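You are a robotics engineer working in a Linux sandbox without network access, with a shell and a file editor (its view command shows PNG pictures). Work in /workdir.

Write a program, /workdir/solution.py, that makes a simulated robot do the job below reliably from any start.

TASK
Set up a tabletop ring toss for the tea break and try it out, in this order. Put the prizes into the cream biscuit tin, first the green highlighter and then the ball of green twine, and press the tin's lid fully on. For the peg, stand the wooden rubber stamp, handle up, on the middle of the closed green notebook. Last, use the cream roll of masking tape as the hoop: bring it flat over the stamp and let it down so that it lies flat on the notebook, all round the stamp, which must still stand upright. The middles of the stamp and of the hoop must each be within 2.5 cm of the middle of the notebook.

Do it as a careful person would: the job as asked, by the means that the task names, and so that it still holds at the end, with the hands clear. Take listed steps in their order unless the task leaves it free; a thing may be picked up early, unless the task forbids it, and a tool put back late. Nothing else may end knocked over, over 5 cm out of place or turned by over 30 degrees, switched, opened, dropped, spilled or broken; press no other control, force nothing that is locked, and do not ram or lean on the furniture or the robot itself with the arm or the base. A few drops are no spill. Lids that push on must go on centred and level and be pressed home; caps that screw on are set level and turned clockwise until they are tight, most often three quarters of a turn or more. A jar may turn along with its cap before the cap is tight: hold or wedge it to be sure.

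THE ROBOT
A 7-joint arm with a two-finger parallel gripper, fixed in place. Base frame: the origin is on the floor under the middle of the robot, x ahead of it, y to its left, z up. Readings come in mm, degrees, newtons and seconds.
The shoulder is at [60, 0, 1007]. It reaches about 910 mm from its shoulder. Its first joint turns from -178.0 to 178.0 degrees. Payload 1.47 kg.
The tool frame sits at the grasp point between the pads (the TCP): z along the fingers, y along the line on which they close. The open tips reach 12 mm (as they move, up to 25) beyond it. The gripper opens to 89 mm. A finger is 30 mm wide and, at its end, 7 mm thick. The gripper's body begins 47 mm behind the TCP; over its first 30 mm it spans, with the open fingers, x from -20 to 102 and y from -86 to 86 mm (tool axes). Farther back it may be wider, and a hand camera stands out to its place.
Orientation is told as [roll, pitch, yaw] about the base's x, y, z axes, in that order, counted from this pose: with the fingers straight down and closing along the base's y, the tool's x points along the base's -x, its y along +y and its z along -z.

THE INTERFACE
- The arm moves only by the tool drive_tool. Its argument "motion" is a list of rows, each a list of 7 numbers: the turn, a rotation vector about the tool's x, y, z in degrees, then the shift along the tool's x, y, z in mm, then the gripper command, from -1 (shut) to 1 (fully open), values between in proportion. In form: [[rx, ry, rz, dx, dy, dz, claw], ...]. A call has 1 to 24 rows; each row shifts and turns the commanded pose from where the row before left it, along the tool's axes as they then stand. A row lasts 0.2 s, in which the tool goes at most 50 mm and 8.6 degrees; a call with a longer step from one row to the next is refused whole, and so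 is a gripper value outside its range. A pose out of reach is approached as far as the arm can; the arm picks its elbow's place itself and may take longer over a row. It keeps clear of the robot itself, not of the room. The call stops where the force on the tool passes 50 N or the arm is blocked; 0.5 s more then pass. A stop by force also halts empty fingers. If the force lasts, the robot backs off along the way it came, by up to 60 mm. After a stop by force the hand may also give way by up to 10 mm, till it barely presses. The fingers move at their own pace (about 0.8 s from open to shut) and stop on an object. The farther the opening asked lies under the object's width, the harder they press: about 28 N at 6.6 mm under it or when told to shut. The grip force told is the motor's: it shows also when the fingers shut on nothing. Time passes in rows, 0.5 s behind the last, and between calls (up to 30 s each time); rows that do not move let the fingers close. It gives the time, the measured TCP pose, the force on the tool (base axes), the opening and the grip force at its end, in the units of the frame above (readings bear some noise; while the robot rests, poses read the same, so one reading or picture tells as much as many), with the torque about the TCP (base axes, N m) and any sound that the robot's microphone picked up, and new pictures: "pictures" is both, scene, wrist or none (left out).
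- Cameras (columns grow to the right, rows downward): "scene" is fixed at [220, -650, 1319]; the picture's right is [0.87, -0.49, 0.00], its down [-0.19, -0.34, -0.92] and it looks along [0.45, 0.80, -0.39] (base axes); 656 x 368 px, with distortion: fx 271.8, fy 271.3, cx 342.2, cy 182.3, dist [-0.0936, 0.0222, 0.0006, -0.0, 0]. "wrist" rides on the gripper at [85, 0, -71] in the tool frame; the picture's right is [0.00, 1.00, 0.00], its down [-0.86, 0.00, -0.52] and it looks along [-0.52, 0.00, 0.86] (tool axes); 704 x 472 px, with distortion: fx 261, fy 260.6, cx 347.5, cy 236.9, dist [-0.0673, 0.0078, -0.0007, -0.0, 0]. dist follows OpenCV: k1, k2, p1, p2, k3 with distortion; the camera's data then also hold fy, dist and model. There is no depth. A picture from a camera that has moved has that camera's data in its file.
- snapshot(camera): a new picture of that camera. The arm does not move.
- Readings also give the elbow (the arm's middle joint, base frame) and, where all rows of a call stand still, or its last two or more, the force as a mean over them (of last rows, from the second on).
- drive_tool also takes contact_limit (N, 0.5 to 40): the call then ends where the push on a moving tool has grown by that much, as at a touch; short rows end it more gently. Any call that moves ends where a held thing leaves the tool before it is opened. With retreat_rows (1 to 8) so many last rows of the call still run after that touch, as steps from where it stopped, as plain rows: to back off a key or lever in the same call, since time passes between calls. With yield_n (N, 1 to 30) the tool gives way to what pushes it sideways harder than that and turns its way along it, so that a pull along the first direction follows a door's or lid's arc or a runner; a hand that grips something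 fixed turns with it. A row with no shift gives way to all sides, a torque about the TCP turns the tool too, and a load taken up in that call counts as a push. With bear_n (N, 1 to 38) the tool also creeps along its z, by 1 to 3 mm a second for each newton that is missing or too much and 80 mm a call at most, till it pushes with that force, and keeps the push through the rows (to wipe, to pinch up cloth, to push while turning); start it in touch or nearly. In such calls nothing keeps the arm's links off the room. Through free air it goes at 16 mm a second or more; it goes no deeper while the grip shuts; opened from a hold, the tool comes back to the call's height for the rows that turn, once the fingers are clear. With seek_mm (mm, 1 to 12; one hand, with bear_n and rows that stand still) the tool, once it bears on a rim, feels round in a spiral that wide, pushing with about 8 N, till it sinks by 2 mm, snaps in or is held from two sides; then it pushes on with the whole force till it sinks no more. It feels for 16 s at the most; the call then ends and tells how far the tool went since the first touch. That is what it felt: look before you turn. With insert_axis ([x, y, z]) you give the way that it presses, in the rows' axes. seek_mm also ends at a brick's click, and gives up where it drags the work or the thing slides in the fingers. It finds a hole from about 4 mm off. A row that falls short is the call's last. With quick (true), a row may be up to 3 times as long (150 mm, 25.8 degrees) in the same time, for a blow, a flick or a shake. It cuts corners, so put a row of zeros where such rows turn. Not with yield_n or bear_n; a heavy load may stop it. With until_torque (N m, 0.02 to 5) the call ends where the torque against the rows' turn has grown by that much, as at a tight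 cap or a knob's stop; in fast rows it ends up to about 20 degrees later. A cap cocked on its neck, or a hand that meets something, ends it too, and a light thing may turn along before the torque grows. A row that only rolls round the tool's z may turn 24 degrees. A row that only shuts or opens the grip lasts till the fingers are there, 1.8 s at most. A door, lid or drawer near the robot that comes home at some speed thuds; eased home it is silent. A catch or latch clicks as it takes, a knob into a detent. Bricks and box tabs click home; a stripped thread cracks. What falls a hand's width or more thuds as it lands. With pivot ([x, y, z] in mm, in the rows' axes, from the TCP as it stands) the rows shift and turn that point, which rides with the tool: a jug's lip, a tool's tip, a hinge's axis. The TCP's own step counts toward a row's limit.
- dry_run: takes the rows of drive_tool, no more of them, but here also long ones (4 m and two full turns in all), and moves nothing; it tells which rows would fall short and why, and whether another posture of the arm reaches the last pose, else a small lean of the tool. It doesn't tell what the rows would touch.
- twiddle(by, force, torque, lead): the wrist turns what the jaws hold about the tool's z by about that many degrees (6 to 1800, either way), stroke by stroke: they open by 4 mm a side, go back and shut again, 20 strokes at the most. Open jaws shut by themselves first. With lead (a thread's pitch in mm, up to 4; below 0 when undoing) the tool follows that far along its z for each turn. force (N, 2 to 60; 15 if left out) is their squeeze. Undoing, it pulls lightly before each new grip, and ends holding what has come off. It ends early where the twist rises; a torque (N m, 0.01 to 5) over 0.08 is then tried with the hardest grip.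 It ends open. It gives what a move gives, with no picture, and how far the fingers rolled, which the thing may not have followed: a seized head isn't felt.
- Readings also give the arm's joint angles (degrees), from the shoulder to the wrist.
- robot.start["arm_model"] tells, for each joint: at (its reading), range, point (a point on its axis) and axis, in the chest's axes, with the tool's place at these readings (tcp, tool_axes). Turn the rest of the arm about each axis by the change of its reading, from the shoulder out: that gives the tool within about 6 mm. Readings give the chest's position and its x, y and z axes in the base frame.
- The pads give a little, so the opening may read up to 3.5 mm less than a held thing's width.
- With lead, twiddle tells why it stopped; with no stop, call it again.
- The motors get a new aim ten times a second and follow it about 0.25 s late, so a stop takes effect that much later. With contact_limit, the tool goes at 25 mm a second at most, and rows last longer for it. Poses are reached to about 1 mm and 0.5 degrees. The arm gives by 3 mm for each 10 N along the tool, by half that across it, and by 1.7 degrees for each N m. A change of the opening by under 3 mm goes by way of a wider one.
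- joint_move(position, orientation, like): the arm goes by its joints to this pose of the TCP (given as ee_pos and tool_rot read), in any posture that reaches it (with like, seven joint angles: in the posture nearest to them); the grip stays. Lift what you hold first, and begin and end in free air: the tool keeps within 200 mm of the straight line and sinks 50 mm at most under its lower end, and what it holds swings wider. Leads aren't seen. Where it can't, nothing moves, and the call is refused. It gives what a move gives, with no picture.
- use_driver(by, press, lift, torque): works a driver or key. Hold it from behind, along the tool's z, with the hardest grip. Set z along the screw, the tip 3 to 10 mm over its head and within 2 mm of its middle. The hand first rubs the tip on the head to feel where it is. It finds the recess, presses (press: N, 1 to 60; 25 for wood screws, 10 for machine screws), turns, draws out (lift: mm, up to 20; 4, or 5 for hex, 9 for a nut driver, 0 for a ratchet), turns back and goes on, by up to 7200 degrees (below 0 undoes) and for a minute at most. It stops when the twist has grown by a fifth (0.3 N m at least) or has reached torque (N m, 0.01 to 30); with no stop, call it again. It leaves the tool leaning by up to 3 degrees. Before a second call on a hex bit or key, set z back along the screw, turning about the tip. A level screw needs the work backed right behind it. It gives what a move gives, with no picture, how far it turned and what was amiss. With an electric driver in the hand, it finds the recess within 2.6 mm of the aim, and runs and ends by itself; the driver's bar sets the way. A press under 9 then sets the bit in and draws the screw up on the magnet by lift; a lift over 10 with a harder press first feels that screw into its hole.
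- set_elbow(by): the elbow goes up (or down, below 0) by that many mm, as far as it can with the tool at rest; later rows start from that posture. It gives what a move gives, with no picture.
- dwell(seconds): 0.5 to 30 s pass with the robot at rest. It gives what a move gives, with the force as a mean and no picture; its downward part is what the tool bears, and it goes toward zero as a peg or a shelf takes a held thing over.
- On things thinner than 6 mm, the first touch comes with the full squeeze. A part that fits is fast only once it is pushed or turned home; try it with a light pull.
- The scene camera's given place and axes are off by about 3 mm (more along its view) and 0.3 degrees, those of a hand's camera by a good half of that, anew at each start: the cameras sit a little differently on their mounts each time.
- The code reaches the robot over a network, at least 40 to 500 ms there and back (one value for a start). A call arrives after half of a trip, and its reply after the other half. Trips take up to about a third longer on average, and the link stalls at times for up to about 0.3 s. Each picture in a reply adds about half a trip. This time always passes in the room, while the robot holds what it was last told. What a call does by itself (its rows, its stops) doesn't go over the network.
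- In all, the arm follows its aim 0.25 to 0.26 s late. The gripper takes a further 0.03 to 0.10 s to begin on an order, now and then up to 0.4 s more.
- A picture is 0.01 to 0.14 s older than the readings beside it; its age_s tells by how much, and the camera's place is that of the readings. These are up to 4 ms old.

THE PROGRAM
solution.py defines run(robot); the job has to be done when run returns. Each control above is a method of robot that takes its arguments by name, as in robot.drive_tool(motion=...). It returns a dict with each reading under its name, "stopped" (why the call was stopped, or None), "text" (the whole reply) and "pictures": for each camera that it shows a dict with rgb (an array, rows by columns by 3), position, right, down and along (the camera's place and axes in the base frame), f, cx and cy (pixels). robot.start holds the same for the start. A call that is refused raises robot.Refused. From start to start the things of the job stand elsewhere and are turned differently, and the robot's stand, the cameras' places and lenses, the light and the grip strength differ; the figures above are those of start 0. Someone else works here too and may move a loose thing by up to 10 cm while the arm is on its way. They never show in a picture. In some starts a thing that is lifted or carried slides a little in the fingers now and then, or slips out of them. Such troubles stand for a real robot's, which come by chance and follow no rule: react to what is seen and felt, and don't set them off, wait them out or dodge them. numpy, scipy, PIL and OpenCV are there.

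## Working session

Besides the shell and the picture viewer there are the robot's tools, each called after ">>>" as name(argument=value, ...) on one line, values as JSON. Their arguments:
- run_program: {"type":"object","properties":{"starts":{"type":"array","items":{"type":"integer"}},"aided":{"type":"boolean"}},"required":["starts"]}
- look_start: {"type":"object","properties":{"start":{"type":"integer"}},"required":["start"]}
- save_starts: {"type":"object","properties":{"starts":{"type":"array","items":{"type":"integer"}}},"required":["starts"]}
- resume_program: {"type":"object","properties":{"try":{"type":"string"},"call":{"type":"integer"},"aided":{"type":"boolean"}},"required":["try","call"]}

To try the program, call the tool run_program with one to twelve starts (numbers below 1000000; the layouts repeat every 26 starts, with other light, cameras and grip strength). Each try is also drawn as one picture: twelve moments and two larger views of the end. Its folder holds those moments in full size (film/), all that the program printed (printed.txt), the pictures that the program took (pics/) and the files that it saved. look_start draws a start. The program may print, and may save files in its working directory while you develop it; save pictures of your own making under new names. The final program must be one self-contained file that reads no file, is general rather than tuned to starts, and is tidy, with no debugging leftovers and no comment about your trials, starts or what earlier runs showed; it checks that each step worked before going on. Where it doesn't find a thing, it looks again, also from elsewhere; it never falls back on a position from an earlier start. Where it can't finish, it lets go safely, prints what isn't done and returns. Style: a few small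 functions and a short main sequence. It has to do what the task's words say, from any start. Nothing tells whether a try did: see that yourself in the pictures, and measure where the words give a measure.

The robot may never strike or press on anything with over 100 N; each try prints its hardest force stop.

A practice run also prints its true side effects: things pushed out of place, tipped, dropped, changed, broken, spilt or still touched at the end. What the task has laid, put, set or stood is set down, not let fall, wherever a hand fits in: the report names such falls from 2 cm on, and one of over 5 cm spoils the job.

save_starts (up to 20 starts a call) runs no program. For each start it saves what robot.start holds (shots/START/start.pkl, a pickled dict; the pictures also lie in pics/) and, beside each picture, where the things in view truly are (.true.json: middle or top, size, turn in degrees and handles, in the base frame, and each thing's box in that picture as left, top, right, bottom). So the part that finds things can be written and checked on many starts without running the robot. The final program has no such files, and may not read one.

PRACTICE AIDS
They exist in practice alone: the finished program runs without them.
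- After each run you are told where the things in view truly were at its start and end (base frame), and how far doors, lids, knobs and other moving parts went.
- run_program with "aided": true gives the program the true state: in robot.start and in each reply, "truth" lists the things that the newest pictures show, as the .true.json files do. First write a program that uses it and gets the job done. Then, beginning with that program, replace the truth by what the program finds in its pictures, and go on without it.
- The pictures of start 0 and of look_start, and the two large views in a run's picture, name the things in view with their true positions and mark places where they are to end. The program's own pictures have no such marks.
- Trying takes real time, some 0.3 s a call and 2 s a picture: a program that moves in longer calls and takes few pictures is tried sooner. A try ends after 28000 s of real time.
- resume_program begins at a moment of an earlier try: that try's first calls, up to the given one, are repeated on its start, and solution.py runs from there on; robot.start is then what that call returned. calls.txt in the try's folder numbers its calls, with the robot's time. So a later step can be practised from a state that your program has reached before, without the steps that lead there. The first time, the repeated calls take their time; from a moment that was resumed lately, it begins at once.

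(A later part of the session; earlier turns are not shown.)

```bash
cd /workdir && ls && cat build.sh && wc -l src/*.py && cat src/a_geometry.py src/b_vision.py
```

```text
aidbase.py
aided.py
base.py
build.sh
clean.py
col.py
dbg1.py
dbg2.py
dbg3.py
dbg4.py
dbg5.py
dbg6.py
dbg7.py
dbg8.py
dbg9.py
edit.py
ev.sh
ht.py
keep_solution.py
kin.py
lv.py
mont.py
pics
plantest.py
prof.py
runs
shots
show.py
solution.py
src
src_v014
start0
summ.py
tools.py
v
vt2.py
vt3.py
vt4.py
vtest.py
#!/bin/bash
# build.sh [final | 'python config for the drop test']
cd /workdir; cat src/[a-f]_*.py > clean.py
if [ "$1" = final ]; then cp clean.py solution.py
elif [ -n "$1" ]; then (cat clean.py src/z_debug.py; echo "SEED, POWER, PHASES = 0, 1, [0.2, 0.45, 0.25, 0.1]"; echo "$1"; cat src/z_drop.py) > solution.py
else cat clean.py src/z_debug.py > solution.py; fi
python3 -c "import ast;ast.parse(open('solution.py').read())"; wc -l clean.py
  159 src/a_geometry.py
  250 src/b_vision.py
  106 src/c_arm.py
  136 src/d_plans.py
  241 src/e_bench.py
  102 src/f_steps.py
   45 src/z_debug.py
   41 src/z_drop.py
 1080 total
"""Tabletop ring toss: prizes into the tin, lid on, stamp on the notebook, tape round the stamp.

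Things are found by fitting their known outlines to pictures of the wrist camera.
Lengths are in mm and angles in degrees, in the base frame unless said otherwise.
"""
import re
from collections import namedtuple
from contextlib import suppress
from itertools import product

import cv2
import numpy as np
from scipy.signal import fftconvolve
from scipy.spatial.transform import Rotation

TABLE = 750.0
SHOULDER = np.array([60.0, 0.0, 1007.0])
UP = np.array([0.0, 0.0, 1.0])
TOOL_ZERO = np.diag([-1.0, 1.0, -1.0])
CAMERA = np.array([85.0, 0.0, -71.0])
FULL_OPENING = 89.0
TIN_RIM, TIN_FLOOR, LID_SKIRT, NOTEBOOK_TOP = 85.0, 4.0, 14.0, 13.0


# ---------------------------------------------------------------- geometry

class Pose(namedtuple("Pose", "p R")):
    """A place and three axes; a @ b is the pose b, given in the frame a."""

    def __matmul__(self, other):
        return Pose(self.p + self.R @ other.p, self.R @ other.R)

    def inverse(self):
        return Pose(-self.R.T @ self.p, self.R.T)

    def apply(self, points):
        return np.asarray(points, float) @ self.R.T + self.p

    def shifted(self, by):
        return Pose(self.p + by, self.R)


def turn(vector):
    return cv2.Rodrigues(np.radians(vector))[0]


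def turn_between(a, b):
    """The rotation vector, in the axes a, that takes them to the axes b."""
    return Rotation.from_matrix(a.T @ b).as_rotvec(degrees=True)


def level(heading):
    return turn(UP * heading)[:, 0]


def heading_of(vector):
    return np.degrees(np.arctan2(vector[1], vector[0]))


def bearing(point):
    return heading_of(point - SHOULDER)


def apart(a, b):
    """Distance seen from above."""
    return np.hypot(a[0] - b[0], a[1] - b[1])


def at_height(point, z):
    return np.array([point[0], point[1], z])


def tilt(pose):
    return np.degrees(np.arccos(np.clip(pose.R[2, 2], -1, 1)))


def alike(a, b, distance, angle):
    return np.linalg.norm(a.p - b.p) < distance and np.linalg.norm(turn_between(a.R, b.R)) < angle


def wrap(angle, period=360.0):
    return (angle + period / 2) % period - period / 2


def attitude(heading, lean):
    """Tool axes with the camera toward the heading and the fingers leaning that way."""
    return turn(UP * heading) @ turn([0, -lean, 0]) @ np.diag([1.0, -1.0, -1.0])


def tool_heading(axes):
    return heading_of(axes[:, 1]) + 90


def lathe(*profile):
    """Points on the circles (height, radius) about the z axis."""
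    a = np.linspace(0, 2 * np.pi, 60, endpoint=False)
    return np.vstack([np.column_stack([r * np.cos(a), r * np.sin(a), 0 * a + z]) for z, r in profile])


def block(x, y, z, gap=1000.0):
    """A grid of points that fills the box with these three ranges."""
    return np.array(list(product(*(np.linspace(a, b, int((b - a) / gap) + 2) for a, b in (x, y, z)))))


def tip_reach(opening):
    """How far the fingertips stand beyond the TCP."""
    return np.sqrt(55.0**2 - (opening / 2 - 9) ** 2) - 30.0


def finger_boxes(opening):
    """Boxes round the two fingers and their links, in the tool frame."""
    y, z = opening / 2, tip_reach(opening)
    boxes = [((-15, 15), (y, y + 8), (z - 20, z)), ((-15, 15), (y, y + 14), (z - 38, z - 20)),
             ((-13, 13), (y + 4, y + 24), (z - 50, z - 38)), ((-13, 13), (y + 8, y + 36), (z - 70, z - 50)),
             ((-8, 8), (35, 53 + 0.75 * y), (-70, -43))]
    return boxes + [(bx, (-by[1], -by[0]), bz) for bx, by, bz in boxes]


# Palm, wrist, connector and camera, in the tool frame.
HAND_BOXES = [((-20, 20), (-52, 52), (-80, -47)), ((-40, 40), (-52, 52), (-280, -80)),
              ((-65, -30), (-25, 25), (-135, -85)), ((70, 104), (-17, 17), (-95, -58))]
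HAND_CORNERS = np.vstack([block(*box) for box in HAND_BOXES])


# ---------------------------------------------------------------- the things

# Each thing's origin is the middle of its foot when it stands as it should.
# parts: convex point sets whose outline is fitted; slack: how far the real outline may stray from theirs;
# colour: the map that shows it (None: plain edges); skin: points that must look cream;
# yaws: turns to be tried; rests: the ways it can lie.
Kind = namedtuple("Kind", "parts slack colour skin yaws rests")
UPRIGHT = (np.eye(3),)
KINDS = {
    "highlighter": Kind([lathe(*product(range(-57, 58, 19), [8.5]))[:, ::-1] + [0, 0, 8.5]], 1.5, "green", None,
                        range(0, 180, 12), UPRIGHT),
    "twine": Kind([lathe((0, 28), (3, 33), (10, 36), (22, 37), (48, 37), (60, 36.5), (67, 34), (70, 29))], 2.5, "green", None,
                  range(0, 180, 45), UPRIGHT + (turn([90, 0, 0]),)),
    "notebook": Kind([block((-76, 76), (-105, 105), (13, 13), gap=30)], 1.5, "green", None, range(0, 180, 10), UPRIGHT),
    "stamp": Kind([lathe((36, 6.8), (46, 10.5), (52, 13.2), (57, 15), (61, 15.4), (66, 14.7), (70, 12.8), (76, 5), (78, 0)),
                   lathe((18, 8), (36, 6.8)),
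                   np.vstack([block((-30, 30), (-14, 14), (6, 18), gap=12), block((-28, 28), (-12, 12), (1, 2))])],
                  1.2, "brown", None, range(0, 360, 30), UPRIGHT + (turn([90, 0, 0]), turn([0, 109, 0]))),
    "tin": Kind([lathe((TIN_RIM, 97.5)), lathe((2, 97))], 0.8, None, None, [0], UPRIGHT),
    "lid": Kind([lathe((LID_SKIRT, 100.5), (0, 100.5))], 0.8, None, lathe((15, 45), (15, 85)), [0], UPRIGHT),
    "tape": Kind([lathe((25, 56)), lathe((25, 41))], 0.8, None, lathe((25, 45), (25, 52)), [0], UPRIGHT),
}


def body(name):
    return np.vstack(KINDS[name].parts)


def toppled(axes):
    return axes[2, 2] < 0.4


def foot_height(kind, rest):
    """How far the thing's origin is above the floor on which it lies in this way."""
    return -(np.vstack(kind.parts) @ rest[2]).min() if toppled(rest) else 0.0


# ---------------------------------------------------------------- vision

def ramp(value, low, high):
    return np.clip((value - low) / (high - low), 0, 1)


def white_balance(picture):
    """Channel gains that make the gripper's white body, at the foot of the wrist picture, grey."""
    rows, columns = picture["rgb"].shape[:2]
    white = np.median(picture["rgb"][-rows // 20:, columns * 2 // 5:columns * 3 // 5].reshape(-1, 3), axis=0)
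    return white.mean() / white


class View:
    """A wrist picture with its colour maps. Pixel positions are those of a lens without distortion."""

    def __init__(self, picture, gains, tool, opening):
        self.eye = Pose(np.array(picture["position"]), np.column_stack([picture[k] for k in ("right", "down", "along")]))
        self.lens = picture
        self.rgb = cv2.GaussianBlur(np.float32(picture["rgb"] * gains / 255), (0, 0), 0.6)
        hue, saturation, value = cv2.split(cv2.cvtColor(self.rgb, cv2.COLOR_RGB2HSV))
        lit = ramp(value * saturation, 0.015, 0.04)
        self.maps = {
            "green": ramp(abs(hue - 122), 26, 18) * ramp(saturation, 0.08, 0.3) * lit,
            "brown": ramp(abs(wrap(hue - 13)), 25.5, 22.5) * ramp(saturation, 0.2, 0.45) * ramp(saturation, 0.8, 0.7) * lit,
            "cream": np.maximum(ramp(abs(hue - 50), 28, 18) * ramp(abs(saturation - 0.16), 0.13, 0.09) * ramp(value, 0.2, 0.3),
                                picture["rgb"].max(axis=2) > 245).astype(np.float32),
        }
        self.free = np.ones(hue.shape, np.float32)
        for box in finger_boxes(opening) + HAND_BOXES[:1]:
            self.hide(tool.apply(block(*box, gap=15)))

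    def project(self, points):
        q = (points - self.eye.p) @ self.eye.R
        return self.lens["f"] * q[..., :2] / np.maximum(q[..., 2:], 1.0)

    def pixels(self, uv):
        x, y = np.moveaxis(np.clip(uv / self.lens["f"], -2, 2), -1, 0)
        k1, k2, p1, p2, k3 = self.lens["dist"]
        r = x * x + y * y
        g = 1 + r * (k1 + r * (k2 + r * k3))
        return np.stack([self.lens["cx"] + self.lens["f"] * (x * g + 2 * p1 * x * y + p2 * (r + 2 * x * x)),
                         self.lens["cy"] + self.lens["fy"] * (y * g + 2 * p2 * x * y + p1 * (r + 2 * y * y))], -1)

    def sample(self, image, uv):
        at = np.float32(self.pixels(uv))
        return cv2.remap(image, at if at.ndim == 3 else at[None], None, cv2.INTER_LINEAR)

    def hide(self, points):
        """Leave out the part of the picture that this convex body covers."""
        hull = cv2.convexHull(np.int32(self.pixels(self.project(points)).round()))
        cv2.fillConvexPoly(self.free, hull, 0)
        cv2.polylines(self.free, [hull], True, 0, 3)

    def from_above(self, image, grid):
        """The image laid out on a grid of points, and where that is in sight."""
        uv = self.project(grid)
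        return self.sample(image, uv), np.float32(self.sample(self.free, uv) > 0.99)


def outline(view, kind, pose):
    """Points of the thing's outline in its own frame, with their outward normals in the picture."""
    rims, sides = [], []
    for part in kind.parts:
        uv = view.project(pose.apply(part))
        order = cv2.convexHull(np.float32(uv), returnPoints=False)[:, 0]
        order = np.append(order, order[0])
        steps = np.diff(uv[order], axis=0)
        lengths = np.linalg.norm(steps, axis=1) + 1e-9
        normals = steps[:, ::-1] * [1, -1] / lengths[:, None]
        run = np.append(0, np.cumsum(lengths))
        at = np.arange(0.5, run[-1], max(2.0, run[-1] / 120))
        points = np.column_stack([np.interp(at, run, column) for column in part[order].T])
        rims.append((points, normals[np.searchsorted(run, at) - 1]))
        sides.append((normals, np.sum(normals * uv[order[:-1]], axis=1)))
    shown = []
    for i, (points, normals) in enumerate(rims):
        uv, keep = view.project(pose.apply(points)), np.ones(len(points), bool)
        for j, (faces, offsets) in enumerate(sides):
            if kind.colour and j != i:
                keep &= (uv @ faces.T - offsets).max(axis=1) > 1.0
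        shown.append(np.hstack([points, normals])[keep])
    return np.hsplit(np.vstack(shown), [3])


def edges(view, kind, uv, normals, reach):
    """For each outline point: the offset of the likeliest edge along its normal, its strength, and if it is in sight."""
    offsets = np.linspace(-reach, reach, 2 * int(2 * reach) + 1)
    line = uv[:, None] + offsets[:, None] * normals[:, None]
    inner, outer = line - normals[:, None], line + normals[:, None]
    if kind.colour:
        image = view.maps[kind.colour]
        step = np.maximum(view.sample(image, inner) - view.sample(image, outer), 0)
        strength = step / (step + 0.25)
    else:
        step = np.linalg.norm(view.sample(view.rgb, inner) - view.sample(view.rgb, outer), axis=2)
        strength = step / (step + 0.04)
    if kind.skin is not None:
        beside = [view.sample(view.maps["cream"], line + side * normals[:, None]) for side in (-2.5, 2.5)]
        strength *= 0.4 + 0.6 * np.maximum(*beside)
    clear = np.minimum(view.sample(view.free, inner), view.sample(view.free, outer)) > 0.99
    peak = (step >= np.roll(step, 1, 1)) & (step >= np.roll(step, -1, 1)) & clear
    peak[:, [0, -1]] = False
    strength = strength * peak
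    best = np.argmax(strength * np.exp(-0.5 * (offsets / reach) ** 2), axis=1)
    return offsets[best], strength[np.arange(len(uv)), best], clear[:, len(offsets) // 2]


# score: how well the picture bears the pose out, from 0 to 1; share: how much of the outline is in sight.
Sighting = namedtuple("Sighting", "pose score share")
FLAT, PROPPED = (30, 30, 2, 0.01, 0.01, 30), (30, 30, 8, 8, 8, 0.01)
BLEED = 1.0  # pixels by which blur may swell or shrink a coloured patch


def judge(view, kind, pose):
    points, normals = outline(view, kind, pose)
    if len(points) < 8:
        return Sighting(pose, 0.0, 0.0)
    scale = view.lens["f"] / np.linalg.norm(pose.p - view.eye.p)
    uv, slack = view.project(pose.apply(points)), 1.0 + kind.slack * scale
    offset, strength, clear = edges(view, kind, uv, normals, slack + 2)
    if clear.sum() < 8:
        return Sighting(pose, 0.0, 0.0)
    if kind.colour:
        offset -= np.clip(np.mean(offset[clear]), -BLEED, BLEED)
    score = np.mean(((abs(offset) <= slack) * ramp(strength, 0.2, 0.45))[clear])
    if kind.skin is not None:
        skin = view.project(pose.apply(kind.skin))
        free = view.sample(view.free, skin)
        score *= ramp(np.sum(view.sample(view.maps["cream"], skin) * free) / max(free.sum(), 1.0), 0.2, 0.6)
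    return Sighting(pose, float(score), float(clear.mean()))


def fit(view, kind, start, leeway=FLAT, frame=None, reach=10.0):
    """Draw the outline onto the picture's edges. Leeway: the likely shifts along and turns about the frame's axes."""
    frame = frame or Pose(start.p, np.eye(3))
    scale = view.lens["f"] / np.linalg.norm(start.p - view.eye.p)

    def varied(x):
        return frame @ Pose(x[:3] * leeway[:3], turn(x[3:6] * leeway[3:])) @ frame.inverse() @ start

    x = np.zeros(7)
    for narrowing in (1, 1, 0.7, 0.5, 0.3, 0.2):
        width = max(3.5, reach * scale * narrowing)
        points, normals = outline(view, kind, varied(x))
        if len(points) < 8:
            break
        uv = view.project(varied(x).apply(points))
        offset, strength, _ = edges(view, kind, uv, normals, width)
        slopes = [np.sum((view.project(varied(x + d).apply(points)) - uv) * normals, axis=1) / 1e-3 for d in np.eye(7)[:6] * 1e-3]
        slopes = np.column_stack(slopes + [np.full(len(uv), BLEED / 2 if kind.colour else 0)])
        offset -= slopes[:, 6] * x[6]
        change = np.zeros(7)
        for spread in (1.5, 0.8, 0.4, 0.3):
            weight = 0.3 * strength**2 / (1 + ((offset - slopes @ change) / (spread * width)) ** 2) ** 2
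            change = np.linalg.solve(slopes.T * weight @ slopes + np.eye(7), slopes.T * weight @ offset - x)
        x += change
    return judge(view, kind, varied(x))


def fit_lying(view, kind, start):
    """Fit a thing that lies as at the start; a wide one may also prove to be propped up on something."""
    if kind.skin is not None and tilt(start) > 3:
        return fit(view, kind, start, PROPPED)
    flat = fit(view, kind, start)
    if kind.skin is not None and flat.score < 0.85:
        propped = fit(view, kind, start, PROPPED)
        if propped.score > flat.score + 0.15 and tilt(propped.pose) > 3:
            return propped
    return flat._replace(pose=Pose(at_height(flat.pose.p, start.p[2]), flat.pose.R))


def fit_held(view, kind, tool, hold, swing):
    """Fit a thing in the fingers, which may have slid, or swung between the pads by about that many degrees."""
    best = Sighting(tool @ hold, 0.0, 0.0)
    for pitch, reach in ((0, 6), (0, 14), (2, 14), (-2, 14), (4, 14), (-4, 14)):
        start = tool @ Pose(np.zeros(3), turn([0, pitch * swing, 0])) @ hold
        seen = fit(view, kind, start, (6, 3, 6, swing / 5, swing, swing / 5), tool, reach)
        if seen.score > best.score + 0.05:
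            best = seen
        if best.score > 0.9:
            break
    return best


def support(views, kind, pose):
    """The pose's score over all the views that show it, a little less if they show little of it."""
    seen = [fit(view, kind, pose, (4, 4, 2, 0.01, 0.01, 5), reach=6) for view in views]
    return sum(each.share**2 * each.score for each in seen) / (0.08 + sum(each.share**2 for each in seen))


def ring_scores(image, free, radius):
    """How well a circle of this radius, in cells, follows edges when centred on each cell."""
    dx, dy = (cv2.Sobel(image, cv2.CV_32F, *order) / 4 for order in ((1, 0), (0, 1)))
    gradient = dx + 1j * dy
    edge = np.sum(gradient**2, axis=2) * cv2.erode(free, None) / (np.sum(abs(gradient) ** 2, axis=2) + 0.04**2)
    y, x = np.mgrid[-30:31, -30:31]
    ring = ramp(abs(np.hypot(x, y) - radius), 1.2, 0.3)
    return fftconvolve(edge, ring / ring.sum() * np.exp(-2j * np.arctan2(y, x)), "same").real


def patch_scores(image, footprint):
    """How much more a colour fills the footprint, in cells, than its margin when centred on each cell."""
    half = int(max(abs(part).max() for part in footprint)) + 6
    inside = np.zeros((2 * half + 1,) * 2, np.float32)
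    for part in footprint:
        cv2.fillConvexPoly(inside, cv2.convexHull(np.int32(half + 0.5 - part)), 1)
    margin = cv2.dilate(inside, cv2.getStructuringElement(cv2.MORPH_ELLIPSE, (9, 9))) - cv2.dilate(inside, None)
    return fftconvolve(image, inside / inside.sum() - margin / margin.sum(), "same")


def guesses(view, kind, rest, floor, radius, count=4, cell=4.0):
    """Rough poses, within the radius of the camera, of a thing that lies on the floor in the way rest."""
    key = (kind.parts[0] @ rest.T).mean(axis=0)
    y, x = np.mgrid[-radius - 120:radius + 120:cell, -radius - 120:radius + 120:cell]
    grid = np.dstack([x, y, 0 * x]) + at_height(view.eye.p, floor + foot_height(kind, rest) + key[2])
    image, free = view.from_above(view.maps[kind.colour] if kind.colour else view.rgb, grid)
    yaws = np.array(kind.yaws)
    round_top = not toppled(rest) and np.isclose(*np.ptp(kind.parts[0][:, :2], axis=0))
    if kind.colour is None:
        scores = [ring_scores(image, free, kind.parts[0][0, 0] / cell)]
    else:
        parts = [(part @ rest.T - key) / cell for part in kind.parts[:1 if round_top else None]]
        scores = [patch_scores(np.where(free, image, 0.25), [(part @ turn(UP * yaw).T)[:, :2] for part in parts])
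                  for yaw in yaws[:1 if round_top else None]]
    best = np.max(scores, axis=0) * (np.hypot(x, y) <= radius)
    for _ in range(count):
        at = np.unravel_index(np.argmax(best), best.shape)
        if best[at] < 0.2:
            return
        best[np.hypot(x - x[at], y - y[at]) < 25] = 0
        for yaw in yaws[yaws < 180][::2] if round_top and len(kind.parts) > 1 else yaws[[np.argmax([s[at] for s in scores])]]:
            yield Pose(grid[at] - turn(UP * yaw) @ key, turn(UP * yaw) @ rest)


def propped_guesses(view, kind, floor, radius, count=12):
    """Rough poses, within the radius of the camera, of a cream disc or ring that has only one edge on the floor."""
    rim, found = kind.parts[0][:60:4], []
    size = rim[0, 0]
    y, x = np.mgrid[-radius:radius:size / 10, -radius:radius:size / 10]
    for slope, heading in product((12, 24, 36, 48), range(0, 360, 30)):
        rest = turn(level(heading) * slope)
        grid = np.dstack([x, y, 0 * x]) + at_height(view.eye.p, floor + size * np.sin(np.radians(slope)))
        inside, outside = (sum(view.sample(view.maps["cream"], view.project(grid + point))
                               for point in rim * [scale, scale, 1] @ rest.T) for scale in (0.88, 1.15))
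        at = np.unravel_index(np.argmax(inside - outside), x.shape)
        found.append(((inside - outside)[at], Pose(grid[at], rest)))
    return [pose for _, pose in sorted(found, key=lambda item: -item[0])[:count]]
```

```bash
cd /workdir && cat src/c_arm.py src/d_plans.py
```

```text
# ---------------------------------------------------------------- the arm

class Mishap(Exception):
    """Something went wrong that another attempt may put right."""


def high_pose(azimuth, aside=0.0, lean=31.0):
    """A tool pose high over the near edge of the table."""
    return Pose(at_height(SHOULDER + level(azimuth) * 420, TABLE + 420), attitude(azimuth + aside, lean))


def looking_pose(point, height):
    """A tool pose that looks down on the point; far out, it keeps back from what stands behind."""
    radii, radius, heading = (320, 520, 700, 850), apart(point, SHOULDER), bearing(point)
    axes = attitude(heading, np.interp(radius, radii, (5, 18, 31, 45)))
    eye = at_height(point, TABLE + height) - level(heading) * np.interp(radius, radii, (-60, 20, 50, 90))
    return Pose(eye - axes @ CAMERA, axes)


def route(start, goal):
    """Poses along the straight line between these two, turning the way that doesn't wind up the wrist."""
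    first, last = (wrap(tool_heading(pose.R) - bearing(pose.p)) + bearing(pose.p) for pose in (start, goal))
    rest = turn_between(turn(UP * (last - first)) @ start.R, goal.R)
    count = int(max(np.linalg.norm(goal.p - start.p) / 40, np.hypot(last - first, np.linalg.norm(rest)) / 7.5)) + 1
    return [Pose(start.p + (goal.p - start.p) * part, turn(UP * (last - first) * part) @ start.R @ turn(rest * part))
            for part in np.linspace(0, 1, count + 1)]


class Arm:
    """Moves given in the base frame, and pictures from the wrist."""

    def __init__(self, robot):
        self.robot, self.reading = robot, robot.start
        self.gains = white_balance(robot.start["pictures"]["wrist"])
        self.opening, self.heard_snap = FULL_OPENING, False

    @property
    def pose(self):
        axes = Rotation.from_euler("xyz", self.reading["tool_rot"], degrees=True).as_matrix() @ TOOL_ZERO
        return Pose(np.array(self.reading["ee_pos"]), axes)

    @property
    def width(self):
        return self.reading["gripper_width"]

    @property
    def wound_up(self):
        joints = self.reading["joint angles"]
        return max(abs(joints[2]), abs(joints[4]), abs(joints[6])) > 80 or joints[5] < 0

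    def view(self):
        return View(self.robot.snapshot(camera="wrist")["pictures"]["wrist"], self.gains, self.pose, self.width)

    def drive(self, rows, **options):
        """Run the rows; tell whether they ran to their end."""
        claw = 2 * self.opening / FULL_OPENING - 1
        self.reading = self.robot.drive_tool(motion=[[*map(float, row), claw] for row in rows], **options)
        self.heard_snap |= bool(re.search("heard:.*snap", self.reading["text"]))
        return not self.reading["stopped"]

    def grip(self, opening):
        self.opening = opening
        self.drive([np.zeros(6)])

    def follow(self, poses, step, **options):
        """Go through the poses in straight lines; tell whether nothing stopped the tool."""
        rows, last = [], self.pose
        for pose in poses:
            shift, swing = pose.p - last.p, turn_between(last.R, pose.R)
            count = int(max(np.linalg.norm(shift) / step, np.linalg.norm(swing) / 8)) + 1
            rows += [[*swing / count, *(shift / count @ last.R @ turn(swing * k / count))] for k in range(count)]
            last = pose
        return all(self.drive(rows[k:k + 24], **options) for k in range(0, len(rows), 24))

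    def go(self, *poses, step=45.0):
        """Move through free air, and make sure of arriving."""
        for path in (poses, poses[-1:]):
            if not alike(self.pose, poses[-1], 1.8, 1.2) and not self.follow(path, step):
                raise Mishap(self.reading["stopped"])
        if not alike(self.pose, poses[-1], 6, 3):
            raise Mishap("the arm fell short")

    def come_down(self, pose, step=5.0, limit=4.0, axis=UP):
        """Line up over the pose and sink to it along the axis, or till something is touched; give the way left."""
        self.go(pose.shifted(axis * (axis @ (self.pose.p - pose.p))))
        self.follow([pose], step, contact_limit=limit)
        return axis @ (self.pose.p - pose.p)

    def press(self, force):
        """Feel round for a fit below the tool and push it home."""
        self.drive(np.zeros((2, 6)), bear_n=force, seek_mm=7, insert_axis=(-UP @ self.pose.R).tolist())

    def unwind(self):
        """Take up a relaxed posture, with every joint far from its stops."""
        azimuth = float(np.clip(bearing(self.pose.p), -15, 55))
        pose = high_pose(azimuth)
        if self.pose.p[2] < TABLE + 300:
            self.follow([Pose(pose.p, self.pose.R)], 45)
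        angles = Rotation.from_matrix(pose.R @ TOOL_ZERO).as_euler("xyz", degrees=True)
        try:
            self.reading = self.robot.joint_move(position=pose.p.tolist(), orientation=angles.tolist(),
                                                 like=[azimuth, -30, 0, 120, 0, 55, 0])
        except self.robot.Refused:
            self.follow([pose], 45)


# ---------------------------------------------------------------- grasps and goals
# A grasp is a pose of the tool, a goal a pose of the thing; each comes with a penalty.

def pinch(point, heading, lean, width, lowest):
    """The tool pose whose pads cover the point, with their lower corner at the height lowest."""
    axes = attitude(heading, lean)
    depth = (point[2] - lowest - 15 * abs(axes[2, 0])) / -axes[2, 2]
    return Pose(point + axes[:, 2] * (depth - tip_reach(width)), axes)


def outward(pose):
    """The heading away from the robot, in the thing's own frame."""
    return heading_of(level(bearing(pose.p)) @ pose.R)


def highlighter_grasps(pose):
    heading = heading_of(pose.R[:, 0])
    return [(pinch(pose.apply([shift, 0, 8.5]), heading + flip, lean, 17, pose.p[2] + 2), abs(shift) / 3 + abs(lean - 12) / 3)
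            for flip, lean, shift in product((0, 180), (-10, 0, 10, 20, 30), range(-45, 46, 15))]


def twine_grasps(pose):
    middle = pose.apply([0, 0, 35])
    headings = heading_of(pose.R[:, 2]) + np.arange(0, 360, 90) if toppled(pose.R) else bearing(middle) + np.arange(-120, 121, 15)
    return [(Pose(middle + UP * height, attitude(heading, lean)), abs(lean - 15) / 4 + height - 8)
            for heading, lean, height in product(headings, (-15, -5, 5, 15, 25), (8, 16))]


def lid_grasps(pose):
    return [(pose @ pinch(28 * UP, outward(pose) + aside, lean, 20, 19), abs(lean - 16) / 2)
            for aside, lean in product(range(-90, 91, 30), (-10, 0, 10, 18, 23))]


def stamp_grasps(pose):
    knob = pose.apply([0, 0, 62])
    if toppled(pose.R):
        return [(pinch(knob + attitude(heading, lean)[:, 0] * lean / 6, heading, lean, 31, knob[2] - 13), 0)
                for heading, lean in product(heading_of(pose.R[:, 2]) + [0, 180], (-28, -20, 10, 25, 45, 52))]
    return [(Pose(knob, attitude(bearing(knob) + aside, lean)) @ Pose(-8 * UP, np.eye(3)), abs(aside) / 10 + (lean - 30) / 5)
            for aside, lean in product(range(-30, 31, 15), (30, 40, 50))]


def tape_grasps(pose):
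    return [(pose @ pinch(20 * UP + level(heading + 90) * side, heading, 40, 21, 3), 0)
            for heading, side in product(outward(pose) + np.arange(-120, 121, 15), (-45.5, 45.5))]


def all_round(axes=np.eye(3)):
    return [turn(UP * yaw) @ axes for yaw in range(0, 360, 15)]


def highlighter_goals(poses, hold):
    """To one side of the tin, which leaves room for the twine."""
    middle = poses["tin"].p + UP * TIN_FLOOR
    return [(Pose(middle + axes @ [ahead, side, 0], axes), abs(ahead) / 10 + (25 - abs(side)) / 2)
            for axes, ahead, side in product(all_round(), (-22, -11, 0, 11, 22), (-25, -18, 18, 25))]


def twine_goals(poses, hold):
    """On the tin's floor beside the highlighter, so that the lid can shut."""
    across = poses["highlighter"].R[:, 1]
    aside = (poses["highlighter"].p - poses["tin"].p) @ across
    middle = poses["tin"].p + UP * (TIN_FLOOR + 35) - across * np.copysign(np.clip(58 - abs(aside), 15, 48), aside)
    return [(Pose(middle - axes[:, 2] * 35, axes), 0) for axes in all_round(poses["twine"].R)]


def lid_goals(poses, hold):
    return [(Pose(poses["tin"].p + UP * (TIN_RIM - LID_SKIRT), axes), 0) for axes in all_round()]


def stamp_goals(poses, hold):
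    """Upright, its long side pointing a way along which the hand can later bring the tape.

    A toppled stamp may instead be laid there with its handle toward the robot, to be stood up with a new grasp.
    """
    middle, rest = poses["notebook"].p + UP * NOTEBOOK_TOP, poses["stamp"].R
    goals = [(Pose(middle, axes), min(strain(Pose(middle, attitude(heading_of(axes[:, 0]) + flip, 40))) for flip in (0, 180)))
             for axes in all_round()]
    if toppled(rest):
        goals += [(Pose(middle + UP * foot_height(KINDS["stamp"], rest) - level(heading_of(axes[:, 2])) * 30, axes),
                   30 + strain(Pose(middle, attitude(heading_of(-axes[:, 2]), 45)))) for axes in all_round(rest)]
    return goals


def tape_goals(poses, hold):
    """With the finger that is inside the roll beside the stamp's long side."""
    stamp = poses["stamp"]
    yaw = heading_of(stamp.R[:, 0]) - tool_heading(hold.R.T)
    return [(Pose(stamp.p, turn(UP * (yaw + flip + askew))), abs(askew)) for flip, askew in product((0, 180), (-12, 0, 12))]


# base: what the thing is put on; width: the opening that holds it; opening, release: those before and after.
Handling = namedtuple("Handling", "base width opening release grasps goals")
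HANDLING = {
    "highlighter": Handling("tin", 16, 34, 28, highlighter_grasps, highlighter_goals),
    "twine": Handling("tin", 72, FULL_OPENING, 84, twine_grasps, twine_goals),
    "lid": Handling("tin", 21, 44, 44, lid_grasps, lid_goals),
    "stamp": Handling("notebook", 31, 55, 55, stamp_grasps, stamp_goals),
    "tape": Handling("stamp", 21, 44, 30, tape_grasps, tape_goals),
}


def strain(tool):
    """A penalty for a tool pose that stretches, folds or twists the arm."""
    flange = tool.apply(-247 * UP) - SHOULDER
    along = flange @ tool.R[:, 2]
    wrist = np.hypot(along, np.sqrt(max(flange @ flange - along**2, 0)) - 76)
    twist = abs(wrap(tool_heading(tool.R) - bearing(tool.p)))
    slant = np.degrees(np.arccos(np.clip(-tool.R[2, 2], -1, 1)))
    return max(0, wrist - 600) + max(0, 230 - wrist) / 2 + max(0, twist - 100) + (twist / 35) ** 2 + max(0, slant - 50) / 2


def crowding(tool, opening, obstacles):
    """A penalty for a hand that, sinking to this pose, passes near the obstacle points or the table."""
    low, high = np.array(finger_boxes(opening) + HAND_BOXES, float).transpose(2, 0, 1)
    near = obstacles[np.linalg.norm(obstacles - tool.p, axis=1) < 220]
    points = np.vstack([near - UP * rise for rise in range(0, 76, 15)])
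    points = tool.inverse().apply(points[points[:, 2] > tool.p[2] - 45])[:, None]
    beyond = np.maximum(low - points, points - high)
    gaps = np.linalg.norm(np.maximum(beyond, 0), axis=2) + np.minimum(beyond.max(axis=2), 0)
    return max(0, 11 - gaps.min(initial=tool.apply(HAND_CORNERS)[:, 2].min() - TABLE - 15)) ** 2 / 2


def easiest(options, *extras):
    """The cost and index of about the best of the (tool pose, penalty) options; each extra(tool) adds to the cost."""
    best = (np.inf, None)
    for cost, index in sorted((penalty + strain(tool), index) for index, (tool, penalty) in enumerate(options)):
        for extra in extras:
            if cost > best[0] - 2:
                break
            cost += extra(options[index][0])
        else:
            best = min(best, (cost, index))
    return best
```

```bash
cd /workdir && cat src/e_bench.py src/f_steps.py
```

```text
# ---------------------------------------------------------------- finding, picking and placing

SURVEYS = ([(-15,), (20,), (55,)], [(-15, -45, 50), (5, 0, 50), (35, 0, 50), (55, 45, 50)], [(-5, 0, 10), (20, 0, 10), (45, 0, 10)])
EMPTY_HEIGHT, LOADED_HEIGHT = TABLE + 120, TABLE + 45  # the least heights at which the hand moves about


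class Bench:
    """Where the things are, and the ways to handle them."""

    def __init__(self, robot):
        self.arm = Arm(robot)
        self.poses, self.homes = {}, {}  # where each thing is, and where it was first picked up
        self.fresh = set()  # the things that the latest close look has confirmed
        self.fallen = set()  # the things that lie where they fell
        self.held, self.hold = None, None  # the thing in the hand, and its pose in the tool frame
        self.tried = []  # the grasps begun so far

    # Moving about

    def lifted(self, tool):
        """The tool pose, raised till the hand and its load clear the things on the table."""
        points = tool.apply(np.vstack([HAND_CORNERS, [25 * UP]] + ([self.hold.apply(body(self.held))] if self.held else [])))
        lift = max(0, (LOADED_HEIGHT if self.held else EMPTY_HEIGHT) - points[:, 2].min())
        for name in self.poses.keys() - {self.held}:
            thing = self.poses[name].apply(body(name))
            middle = thing.mean(axis=0)
            near = apart(points.T, middle) < apart(thing.T, middle).max() + 45
            lift = max(lift, thing[:, 2].max() + 28 - points[near, 2].min(initial=np.inf))
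        return tool.shifted(UP * lift)

    def rise(self):
        self.arm.go(self.lifted(self.arm.pose), step=25)

    def travel(self, goal):
        """Go to above the goal, over whatever lies on the way."""
        self.arm.go(*map(self.lifted, route(self.lifted(self.arm.pose), self.lifted(goal))))

    # Finding things

    def floor(self, name, point):
        """The height of what the thing would lie on at this point."""
        others = {other: pose.inverse().apply(point) for other, pose in self.poses.items() if other != name}
        if name in ("tin", "notebook"):
            return TABLE
        if "lid" in others and np.hypot(*others["lid"][:2]) < 100:
            return self.poses["lid"].p[2] + LID_SKIRT + 1
        if "tin" in others and np.hypot(*others["tin"][:2]) < 98:
            return TABLE + (TIN_RIM - LID_SKIRT if name == "lid" else TIN_FLOOR)
        if "notebook" in others and all(abs(others["notebook"][:2]) < (77, 105)):
            return TABLE + NOTEBOOK_TOP
        return TABLE

    def refit(self, view, name):
        """Correct the thing's pose a little; tell whether the view shows it there."""
        last = self.poses[name]
        seen = fit_lying(view, KINDS[name], last)
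        if seen.score > 0.62 and seen.share > 0.2 and apart(seen.pose.p, last.p) < 18:
            self.poses[name] = seen.pose
            return True
        return False

    def search(self, views, name, radius):
        """Take the pose that the views bear out best, within the radius of their eyes; tell whether there is one."""
        kind = KINDS[name]
        floors = {TABLE} | {self.floor(name, pose.p) for pose in self.poses.values()}
        seen = [fit_lying(view, kind, guess) for view, rest, floor in product(views, kind.rests, floors)
                for guess in guesses(view, kind, rest, floor, radius) if abs(self.floor(name, guess.p) - floor) < 1]
        if kind.skin is not None and name in self.homes and not any(each.score > 0.85 for each in seen):
            seen += [fit_lying(view, kind, guess) for view, floor in product(views, floors)
                     for guess in propped_guesses(view, kind, floor, min(radius, 350))]
        score, pose = max(((support(views, kind, each.pose), each.pose) for each in seen if each.score > 0.6 and each.share > 0.4),
                          key=lambda item: item[0], default=(0, None))
        if score > 0.62:
            self.poses[name] = pose
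        return score > 0.62

    def survey(self, names):
        """Look over the whole table, from more and more places, till these things are found."""
        self.arm.opening, self.fresh = FULL_OPENING, set()
        for places in SURVEYS:
            views = []
            for place in sorted(places, reverse=bool(bearing(self.arm.pose.p) > 20)):
                self.travel(high_pose(*place))
                views.append(self.arm.view())
            names = [name for name in names if not self.search(views, name, 600)]
            if not names:
                return
        raise Mishap("can't find the " + " or the ".join(names))

    def find(self, name):
        """Make sure from close by where the thing is, and those that lie with it."""
        for _ in range(5):
            if name in self.fresh:
                return
            if name not in self.poses:
                self.survey([other for other in KINDS if other not in self.poses])
            point, self.arm.opening = self.poses[name].p, FULL_OPENING
            self.travel(looking_pose(point, 320 if self.fallen else 250))
            view = self.arm.view()
            self.fresh = {other for other, pose in self.poses.items() if apart(pose.p, point) < 70 and self.refit(view, other)}
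            for other in self.fallen - self.fresh - {name}:
                self.search([view], other, 240)
            if name not in self.fresh and not self.search([view], name, 240):
                self.survey([name])
        raise Mishap(f"can't make out the {name}")

    # Planning

    def obstacles(self, floor, *ignored):
        points = np.vstack([pose.apply(body(name)) for name, pose in self.poses.items() if name not in ignored])
        return points[points[:, 2] > floor + 1]

    def placings(self, name, hold):
        """The tool poses, with penalties, that bring the thing to its goals when it is held like this."""
        return [(goal @ hold.inverse(), penalty) for goal, penalty in HANDLING[name].goals(self.poses, hold)]

    def best_placing(self, name, hold):
        handling = HANDLING[name]
        obstacles = self.obstacles(TABLE + NOTEBOOK_TOP, name, "stamp" if name == "tape" else name)
        return easiest(self.placings(name, hold), lambda tool: crowding(tool, handling.release, obstacles))

    def best_grasp(self, name):
        handling, pose = HANDLING[name], self.poses[name]
        obstacles = self.obstacles(pose.apply(body(name))[:, 2].min(), name)
        return easiest(handling.grasps(pose),
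                       lambda tool: 4 * sum(alike(tool, earlier, 10, 6) for earlier in self.tried),
                       lambda tool: crowding(tool, handling.opening, obstacles),
                       lambda tool: self.best_placing(name, tool.inverse() @ pose)[0])

    # Picking up

    def aim_at(self, name, choice):
        """The chosen grasp, corrected by a new picture."""
        if not self.refit(self.arm.view(), name):
            raise Mishap(f"the {name} is no longer where it was")
        return HANDLING[name].grasps(self.poses[name])[choice][0]

    def pick(self, name):
        handling, arm = HANDLING[name], self.arm
        _, choice = self.best_grasp(name)
        grasp = handling.grasps(self.poses[name])[choice][0]
        axis = UP if toppled(self.poses[name].R) else self.poses[name].R[:, 2]
        self.tried.append(grasp)
        arm.opening, self.fresh = handling.opening, set()
        if arm.wound_up:
            arm.unwind()
        self.travel(grasp)
        arm.come_down(self.aim_at(name, choice).shifted(axis * 25), axis=axis)
        arm.come_down(self.aim_at(name, choice), step=3, axis=axis)
        if not alike(arm.pose, self.aim_at(name, choice), 6, 5):
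            raise Mishap(f"the fingers aren't round the {name}")
        arm.grip(0)
        if abs(arm.width - handling.width) > 5:
            arm.grip(handling.opening)
            raise Mishap(f"the fingers didn't get hold of the {name}")
        self.held, self.hold = name, arm.pose.inverse() @ self.poses[name]
        self.homes.setdefault(name, self.poses[name])
        self.fallen.discard(name)
        self.rise()

    # Setting down

    def gripping(self):
        return bool(self.held) and self.arm.width > HANDLING[self.held].width - 8

    def check_load(self):
        """See how the load sits in the fingers now, and that its base is still in place."""
        name, base, tool = self.held, HANDLING[self.held].base, self.arm.pose
        if not self.gripping():
            raise Mishap(f"the {name} slipped out of the fingers")
        view, expected = self.arm.view(), tool @ self.hold
        seen = fit_held(view, KINDS[name], tool, self.hold, 0.01 if name == "twine" else 8)
        if seen.score < 0.5:
            raise Mishap(f"can't see how the {name} is held")
        self.hold = tool.inverse() @ Pose(at_height(seen.pose.p, expected.p[2]), seen.pose.R)
        if name != "lid" and not self.refit(view, base):
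            raise Mishap(f"the {base} is no longer where it was")

    def bring(self):
        """Carry the load over its goal and line it up just above; give the tool pose that sets it down."""
        _, choice = self.best_placing(self.held, self.hold)
        for _ in range(3):
            self.travel(self.placings(self.held, self.hold)[choice][0])
            self.check_load()
            aim = self.placings(self.held, self.hold)[choice][0]
            unhindered = self.arm.come_down(aim.shifted(UP * 30)) < 4
            self.check_load()
            better = self.placings(self.held, self.hold)[choice][0]
            if unhindered and alike(aim, better, 12, 8):
                return better
        raise Mishap(f"the way down isn't free for the {self.held}")

    def touch_down(self, aim):
        """Sink gently till the load is borne; give how far above the aim that was."""
        return self.arm.come_down(aim.shifted(UP * -12), step=1.5, limit=2.5) - 12

    def let_go(self, pose):
        """Open the fingers on the load, which now has about this pose, and draw back upward."""
        name, self.held = self.held, None
        self.poses[name] = pose
        self.arm.grip(HANDLING[name].release)
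        self.rise()

    def place(self):
        for _ in range(3):
            aim = self.bring()
            if -8 < self.touch_down(aim) < 12 and self.gripping():
                return self.let_go(aim @ self.hold)
        raise Mishap(f"the {self.held} doesn't come to rest at the right height")

    def put_back(self):
        """Set the load down where it was first picked up."""
        name, home = self.held, self.homes[self.held]
        rest = self.poses[name].R if toppled(self.poses[name].R) else np.eye(3)
        point = at_height(home.p, TABLE + foot_height(KINDS[name], rest))
        options = [(Pose(point, axes) @ self.hold.inverse(), 10 * abs(axes[:, 0] @ home.R[:, 1])) for axes in all_round(rest)]
        obstacles = self.obstacles(TABLE, name)
        aim = options[easiest(options, lambda tool: crowding(tool, HANDLING[name].release, obstacles))[1]][0]
        self.travel(aim)
        self.arm.come_down(aim.shifted(UP * 20))
        self.touch_down(aim)
        self.let_go(aim @ self.hold)

    def recover(self):
        """After a mishap: set down what is still held, note what has fallen, and free the arm."""
        with suppress(Mishap):
            if self.gripping():
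                self.put_back()
        if self.gripping():
            self.arm.follow([Pose(at_height(self.arm.pose.p, TABLE), self.arm.pose.R)], 3, contact_limit=2.5)
            self.arm.grip(HANDLING[self.held].release)
        if self.held:
            name, self.held, point = self.held, None, self.arm.pose.apply(self.hold.p)
            self.poses[name] = Pose(at_height(point, self.floor(name, point)), np.eye(3))
            self.fallen.add(name)
        self.fresh = set()
        with suppress(Mishap):
            self.rise()
        self.arm.unwind()


# ---------------------------------------------------------------- the job

def move(bench, name, in_place):
    """Set the thing down on its base unless that has been done; tell whether it is seen there afterwards."""
    def seen_in_place():
        bench.find(HANDLING[name].base)
        bench.find(name)
        return in_place(bench.poses[name], bench.poses)

    if seen_in_place() and name not in bench.fallen:
        return True
    bench.pick(name)
    bench.place()
    return seen_in_place()


def in_tin(pose, poses):
    return apart(pose.p, poses["tin"].p) < 80 and pose.p[2] < TABLE + 45


def on_middle(pose, poses, tolerance=12):
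    return apart(pose.p, poses["notebook"].p) < tolerance and tilt(pose) < 4


def round_stamp(pose, poses):
    return apart(pose.p, poses["stamp"].p) < 20 and on_middle(pose, poses, 20) and on_middle(poses["stamp"], poses, 20)


def stow_highlighter(bench):
    return move(bench, "highlighter", in_tin)


def stow_twine(bench):
    return ("twine" in bench.fallen or stow_highlighter(bench)) and move(bench, "twine", in_tin)


def close_tin(bench):
    arm = bench.arm
    if "lid" not in bench.fallen:
        bench.find("tin")
    bench.find("lid")
    bench.pick("lid")
    aim = bench.bring()
    bench.touch_down(aim)
    arm.heard_snap = False
    for force in (20, 30):
        arm.press(force)
        bench.check_load()
        if arm.heard_snap or arm.pose.p[2] > aim.p[2] + 5 or tilt(arm.pose @ bench.hold) > 3:
            break
    if not (arm.heard_snap or abs(arm.pose.p[2] - aim.p[2]) < 3 and tilt(arm.pose @ bench.hold) < 2):
        raise Mishap("the lid doesn't go home")
    bench.let_go(Pose(at_height(arm.pose.apply(bench.hold.p), TABLE + TIN_RIM - LID_SKIRT), np.eye(3)))
    return True


def stand_stamp(bench):
    return move(bench, "stamp", on_middle)


def ring_stamp(bench):
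    """Lay the tape round the stamp; if that has been upset, take the tape away and stand it up again."""
    bench.find("notebook")
    if "stamp" in bench.fresh and on_middle(bench.poses["stamp"], bench.poses, 16):
        return move(bench, "tape", round_stamp)
    bench.find("tape")
    if "tape" in bench.homes and apart(bench.poses["tape"].p, bench.homes["tape"].p) > 30:
        bench.pick("tape")
        bench.put_back()
    return stand_stamp(bench) and move(bench, "tape", round_stamp)


STEPS = {
    "put the highlighter into the tin": stow_highlighter,
    "put the twine into the tin": stow_twine,
    "press the lid on": close_tin,
    "stand the stamp on the notebook": stand_stamp,
    "lay the tape round the stamp": ring_stamp,
}


def persist(bench, step, attempts=15):
    """Try the step till it is seen to have worked; tell whether it did."""
    for _ in range(attempts):
        try:
            if step(bench):
                return True
        except (Mishap, bench.arm.robot.Refused) as mishap:
            print("Trying again:", mishap)
            bench.recover()
    return False


def run(robot):
    bench = Bench(robot)
    bench.arm.unwind()
    to_do = list(STEPS)
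    while to_do and persist(bench, STEPS[to_do[0]]):
        to_do.pop(0)
    print("Not done: " + "; ".join(to_do) if to_do else "The ring toss is set up and tried out.")
```

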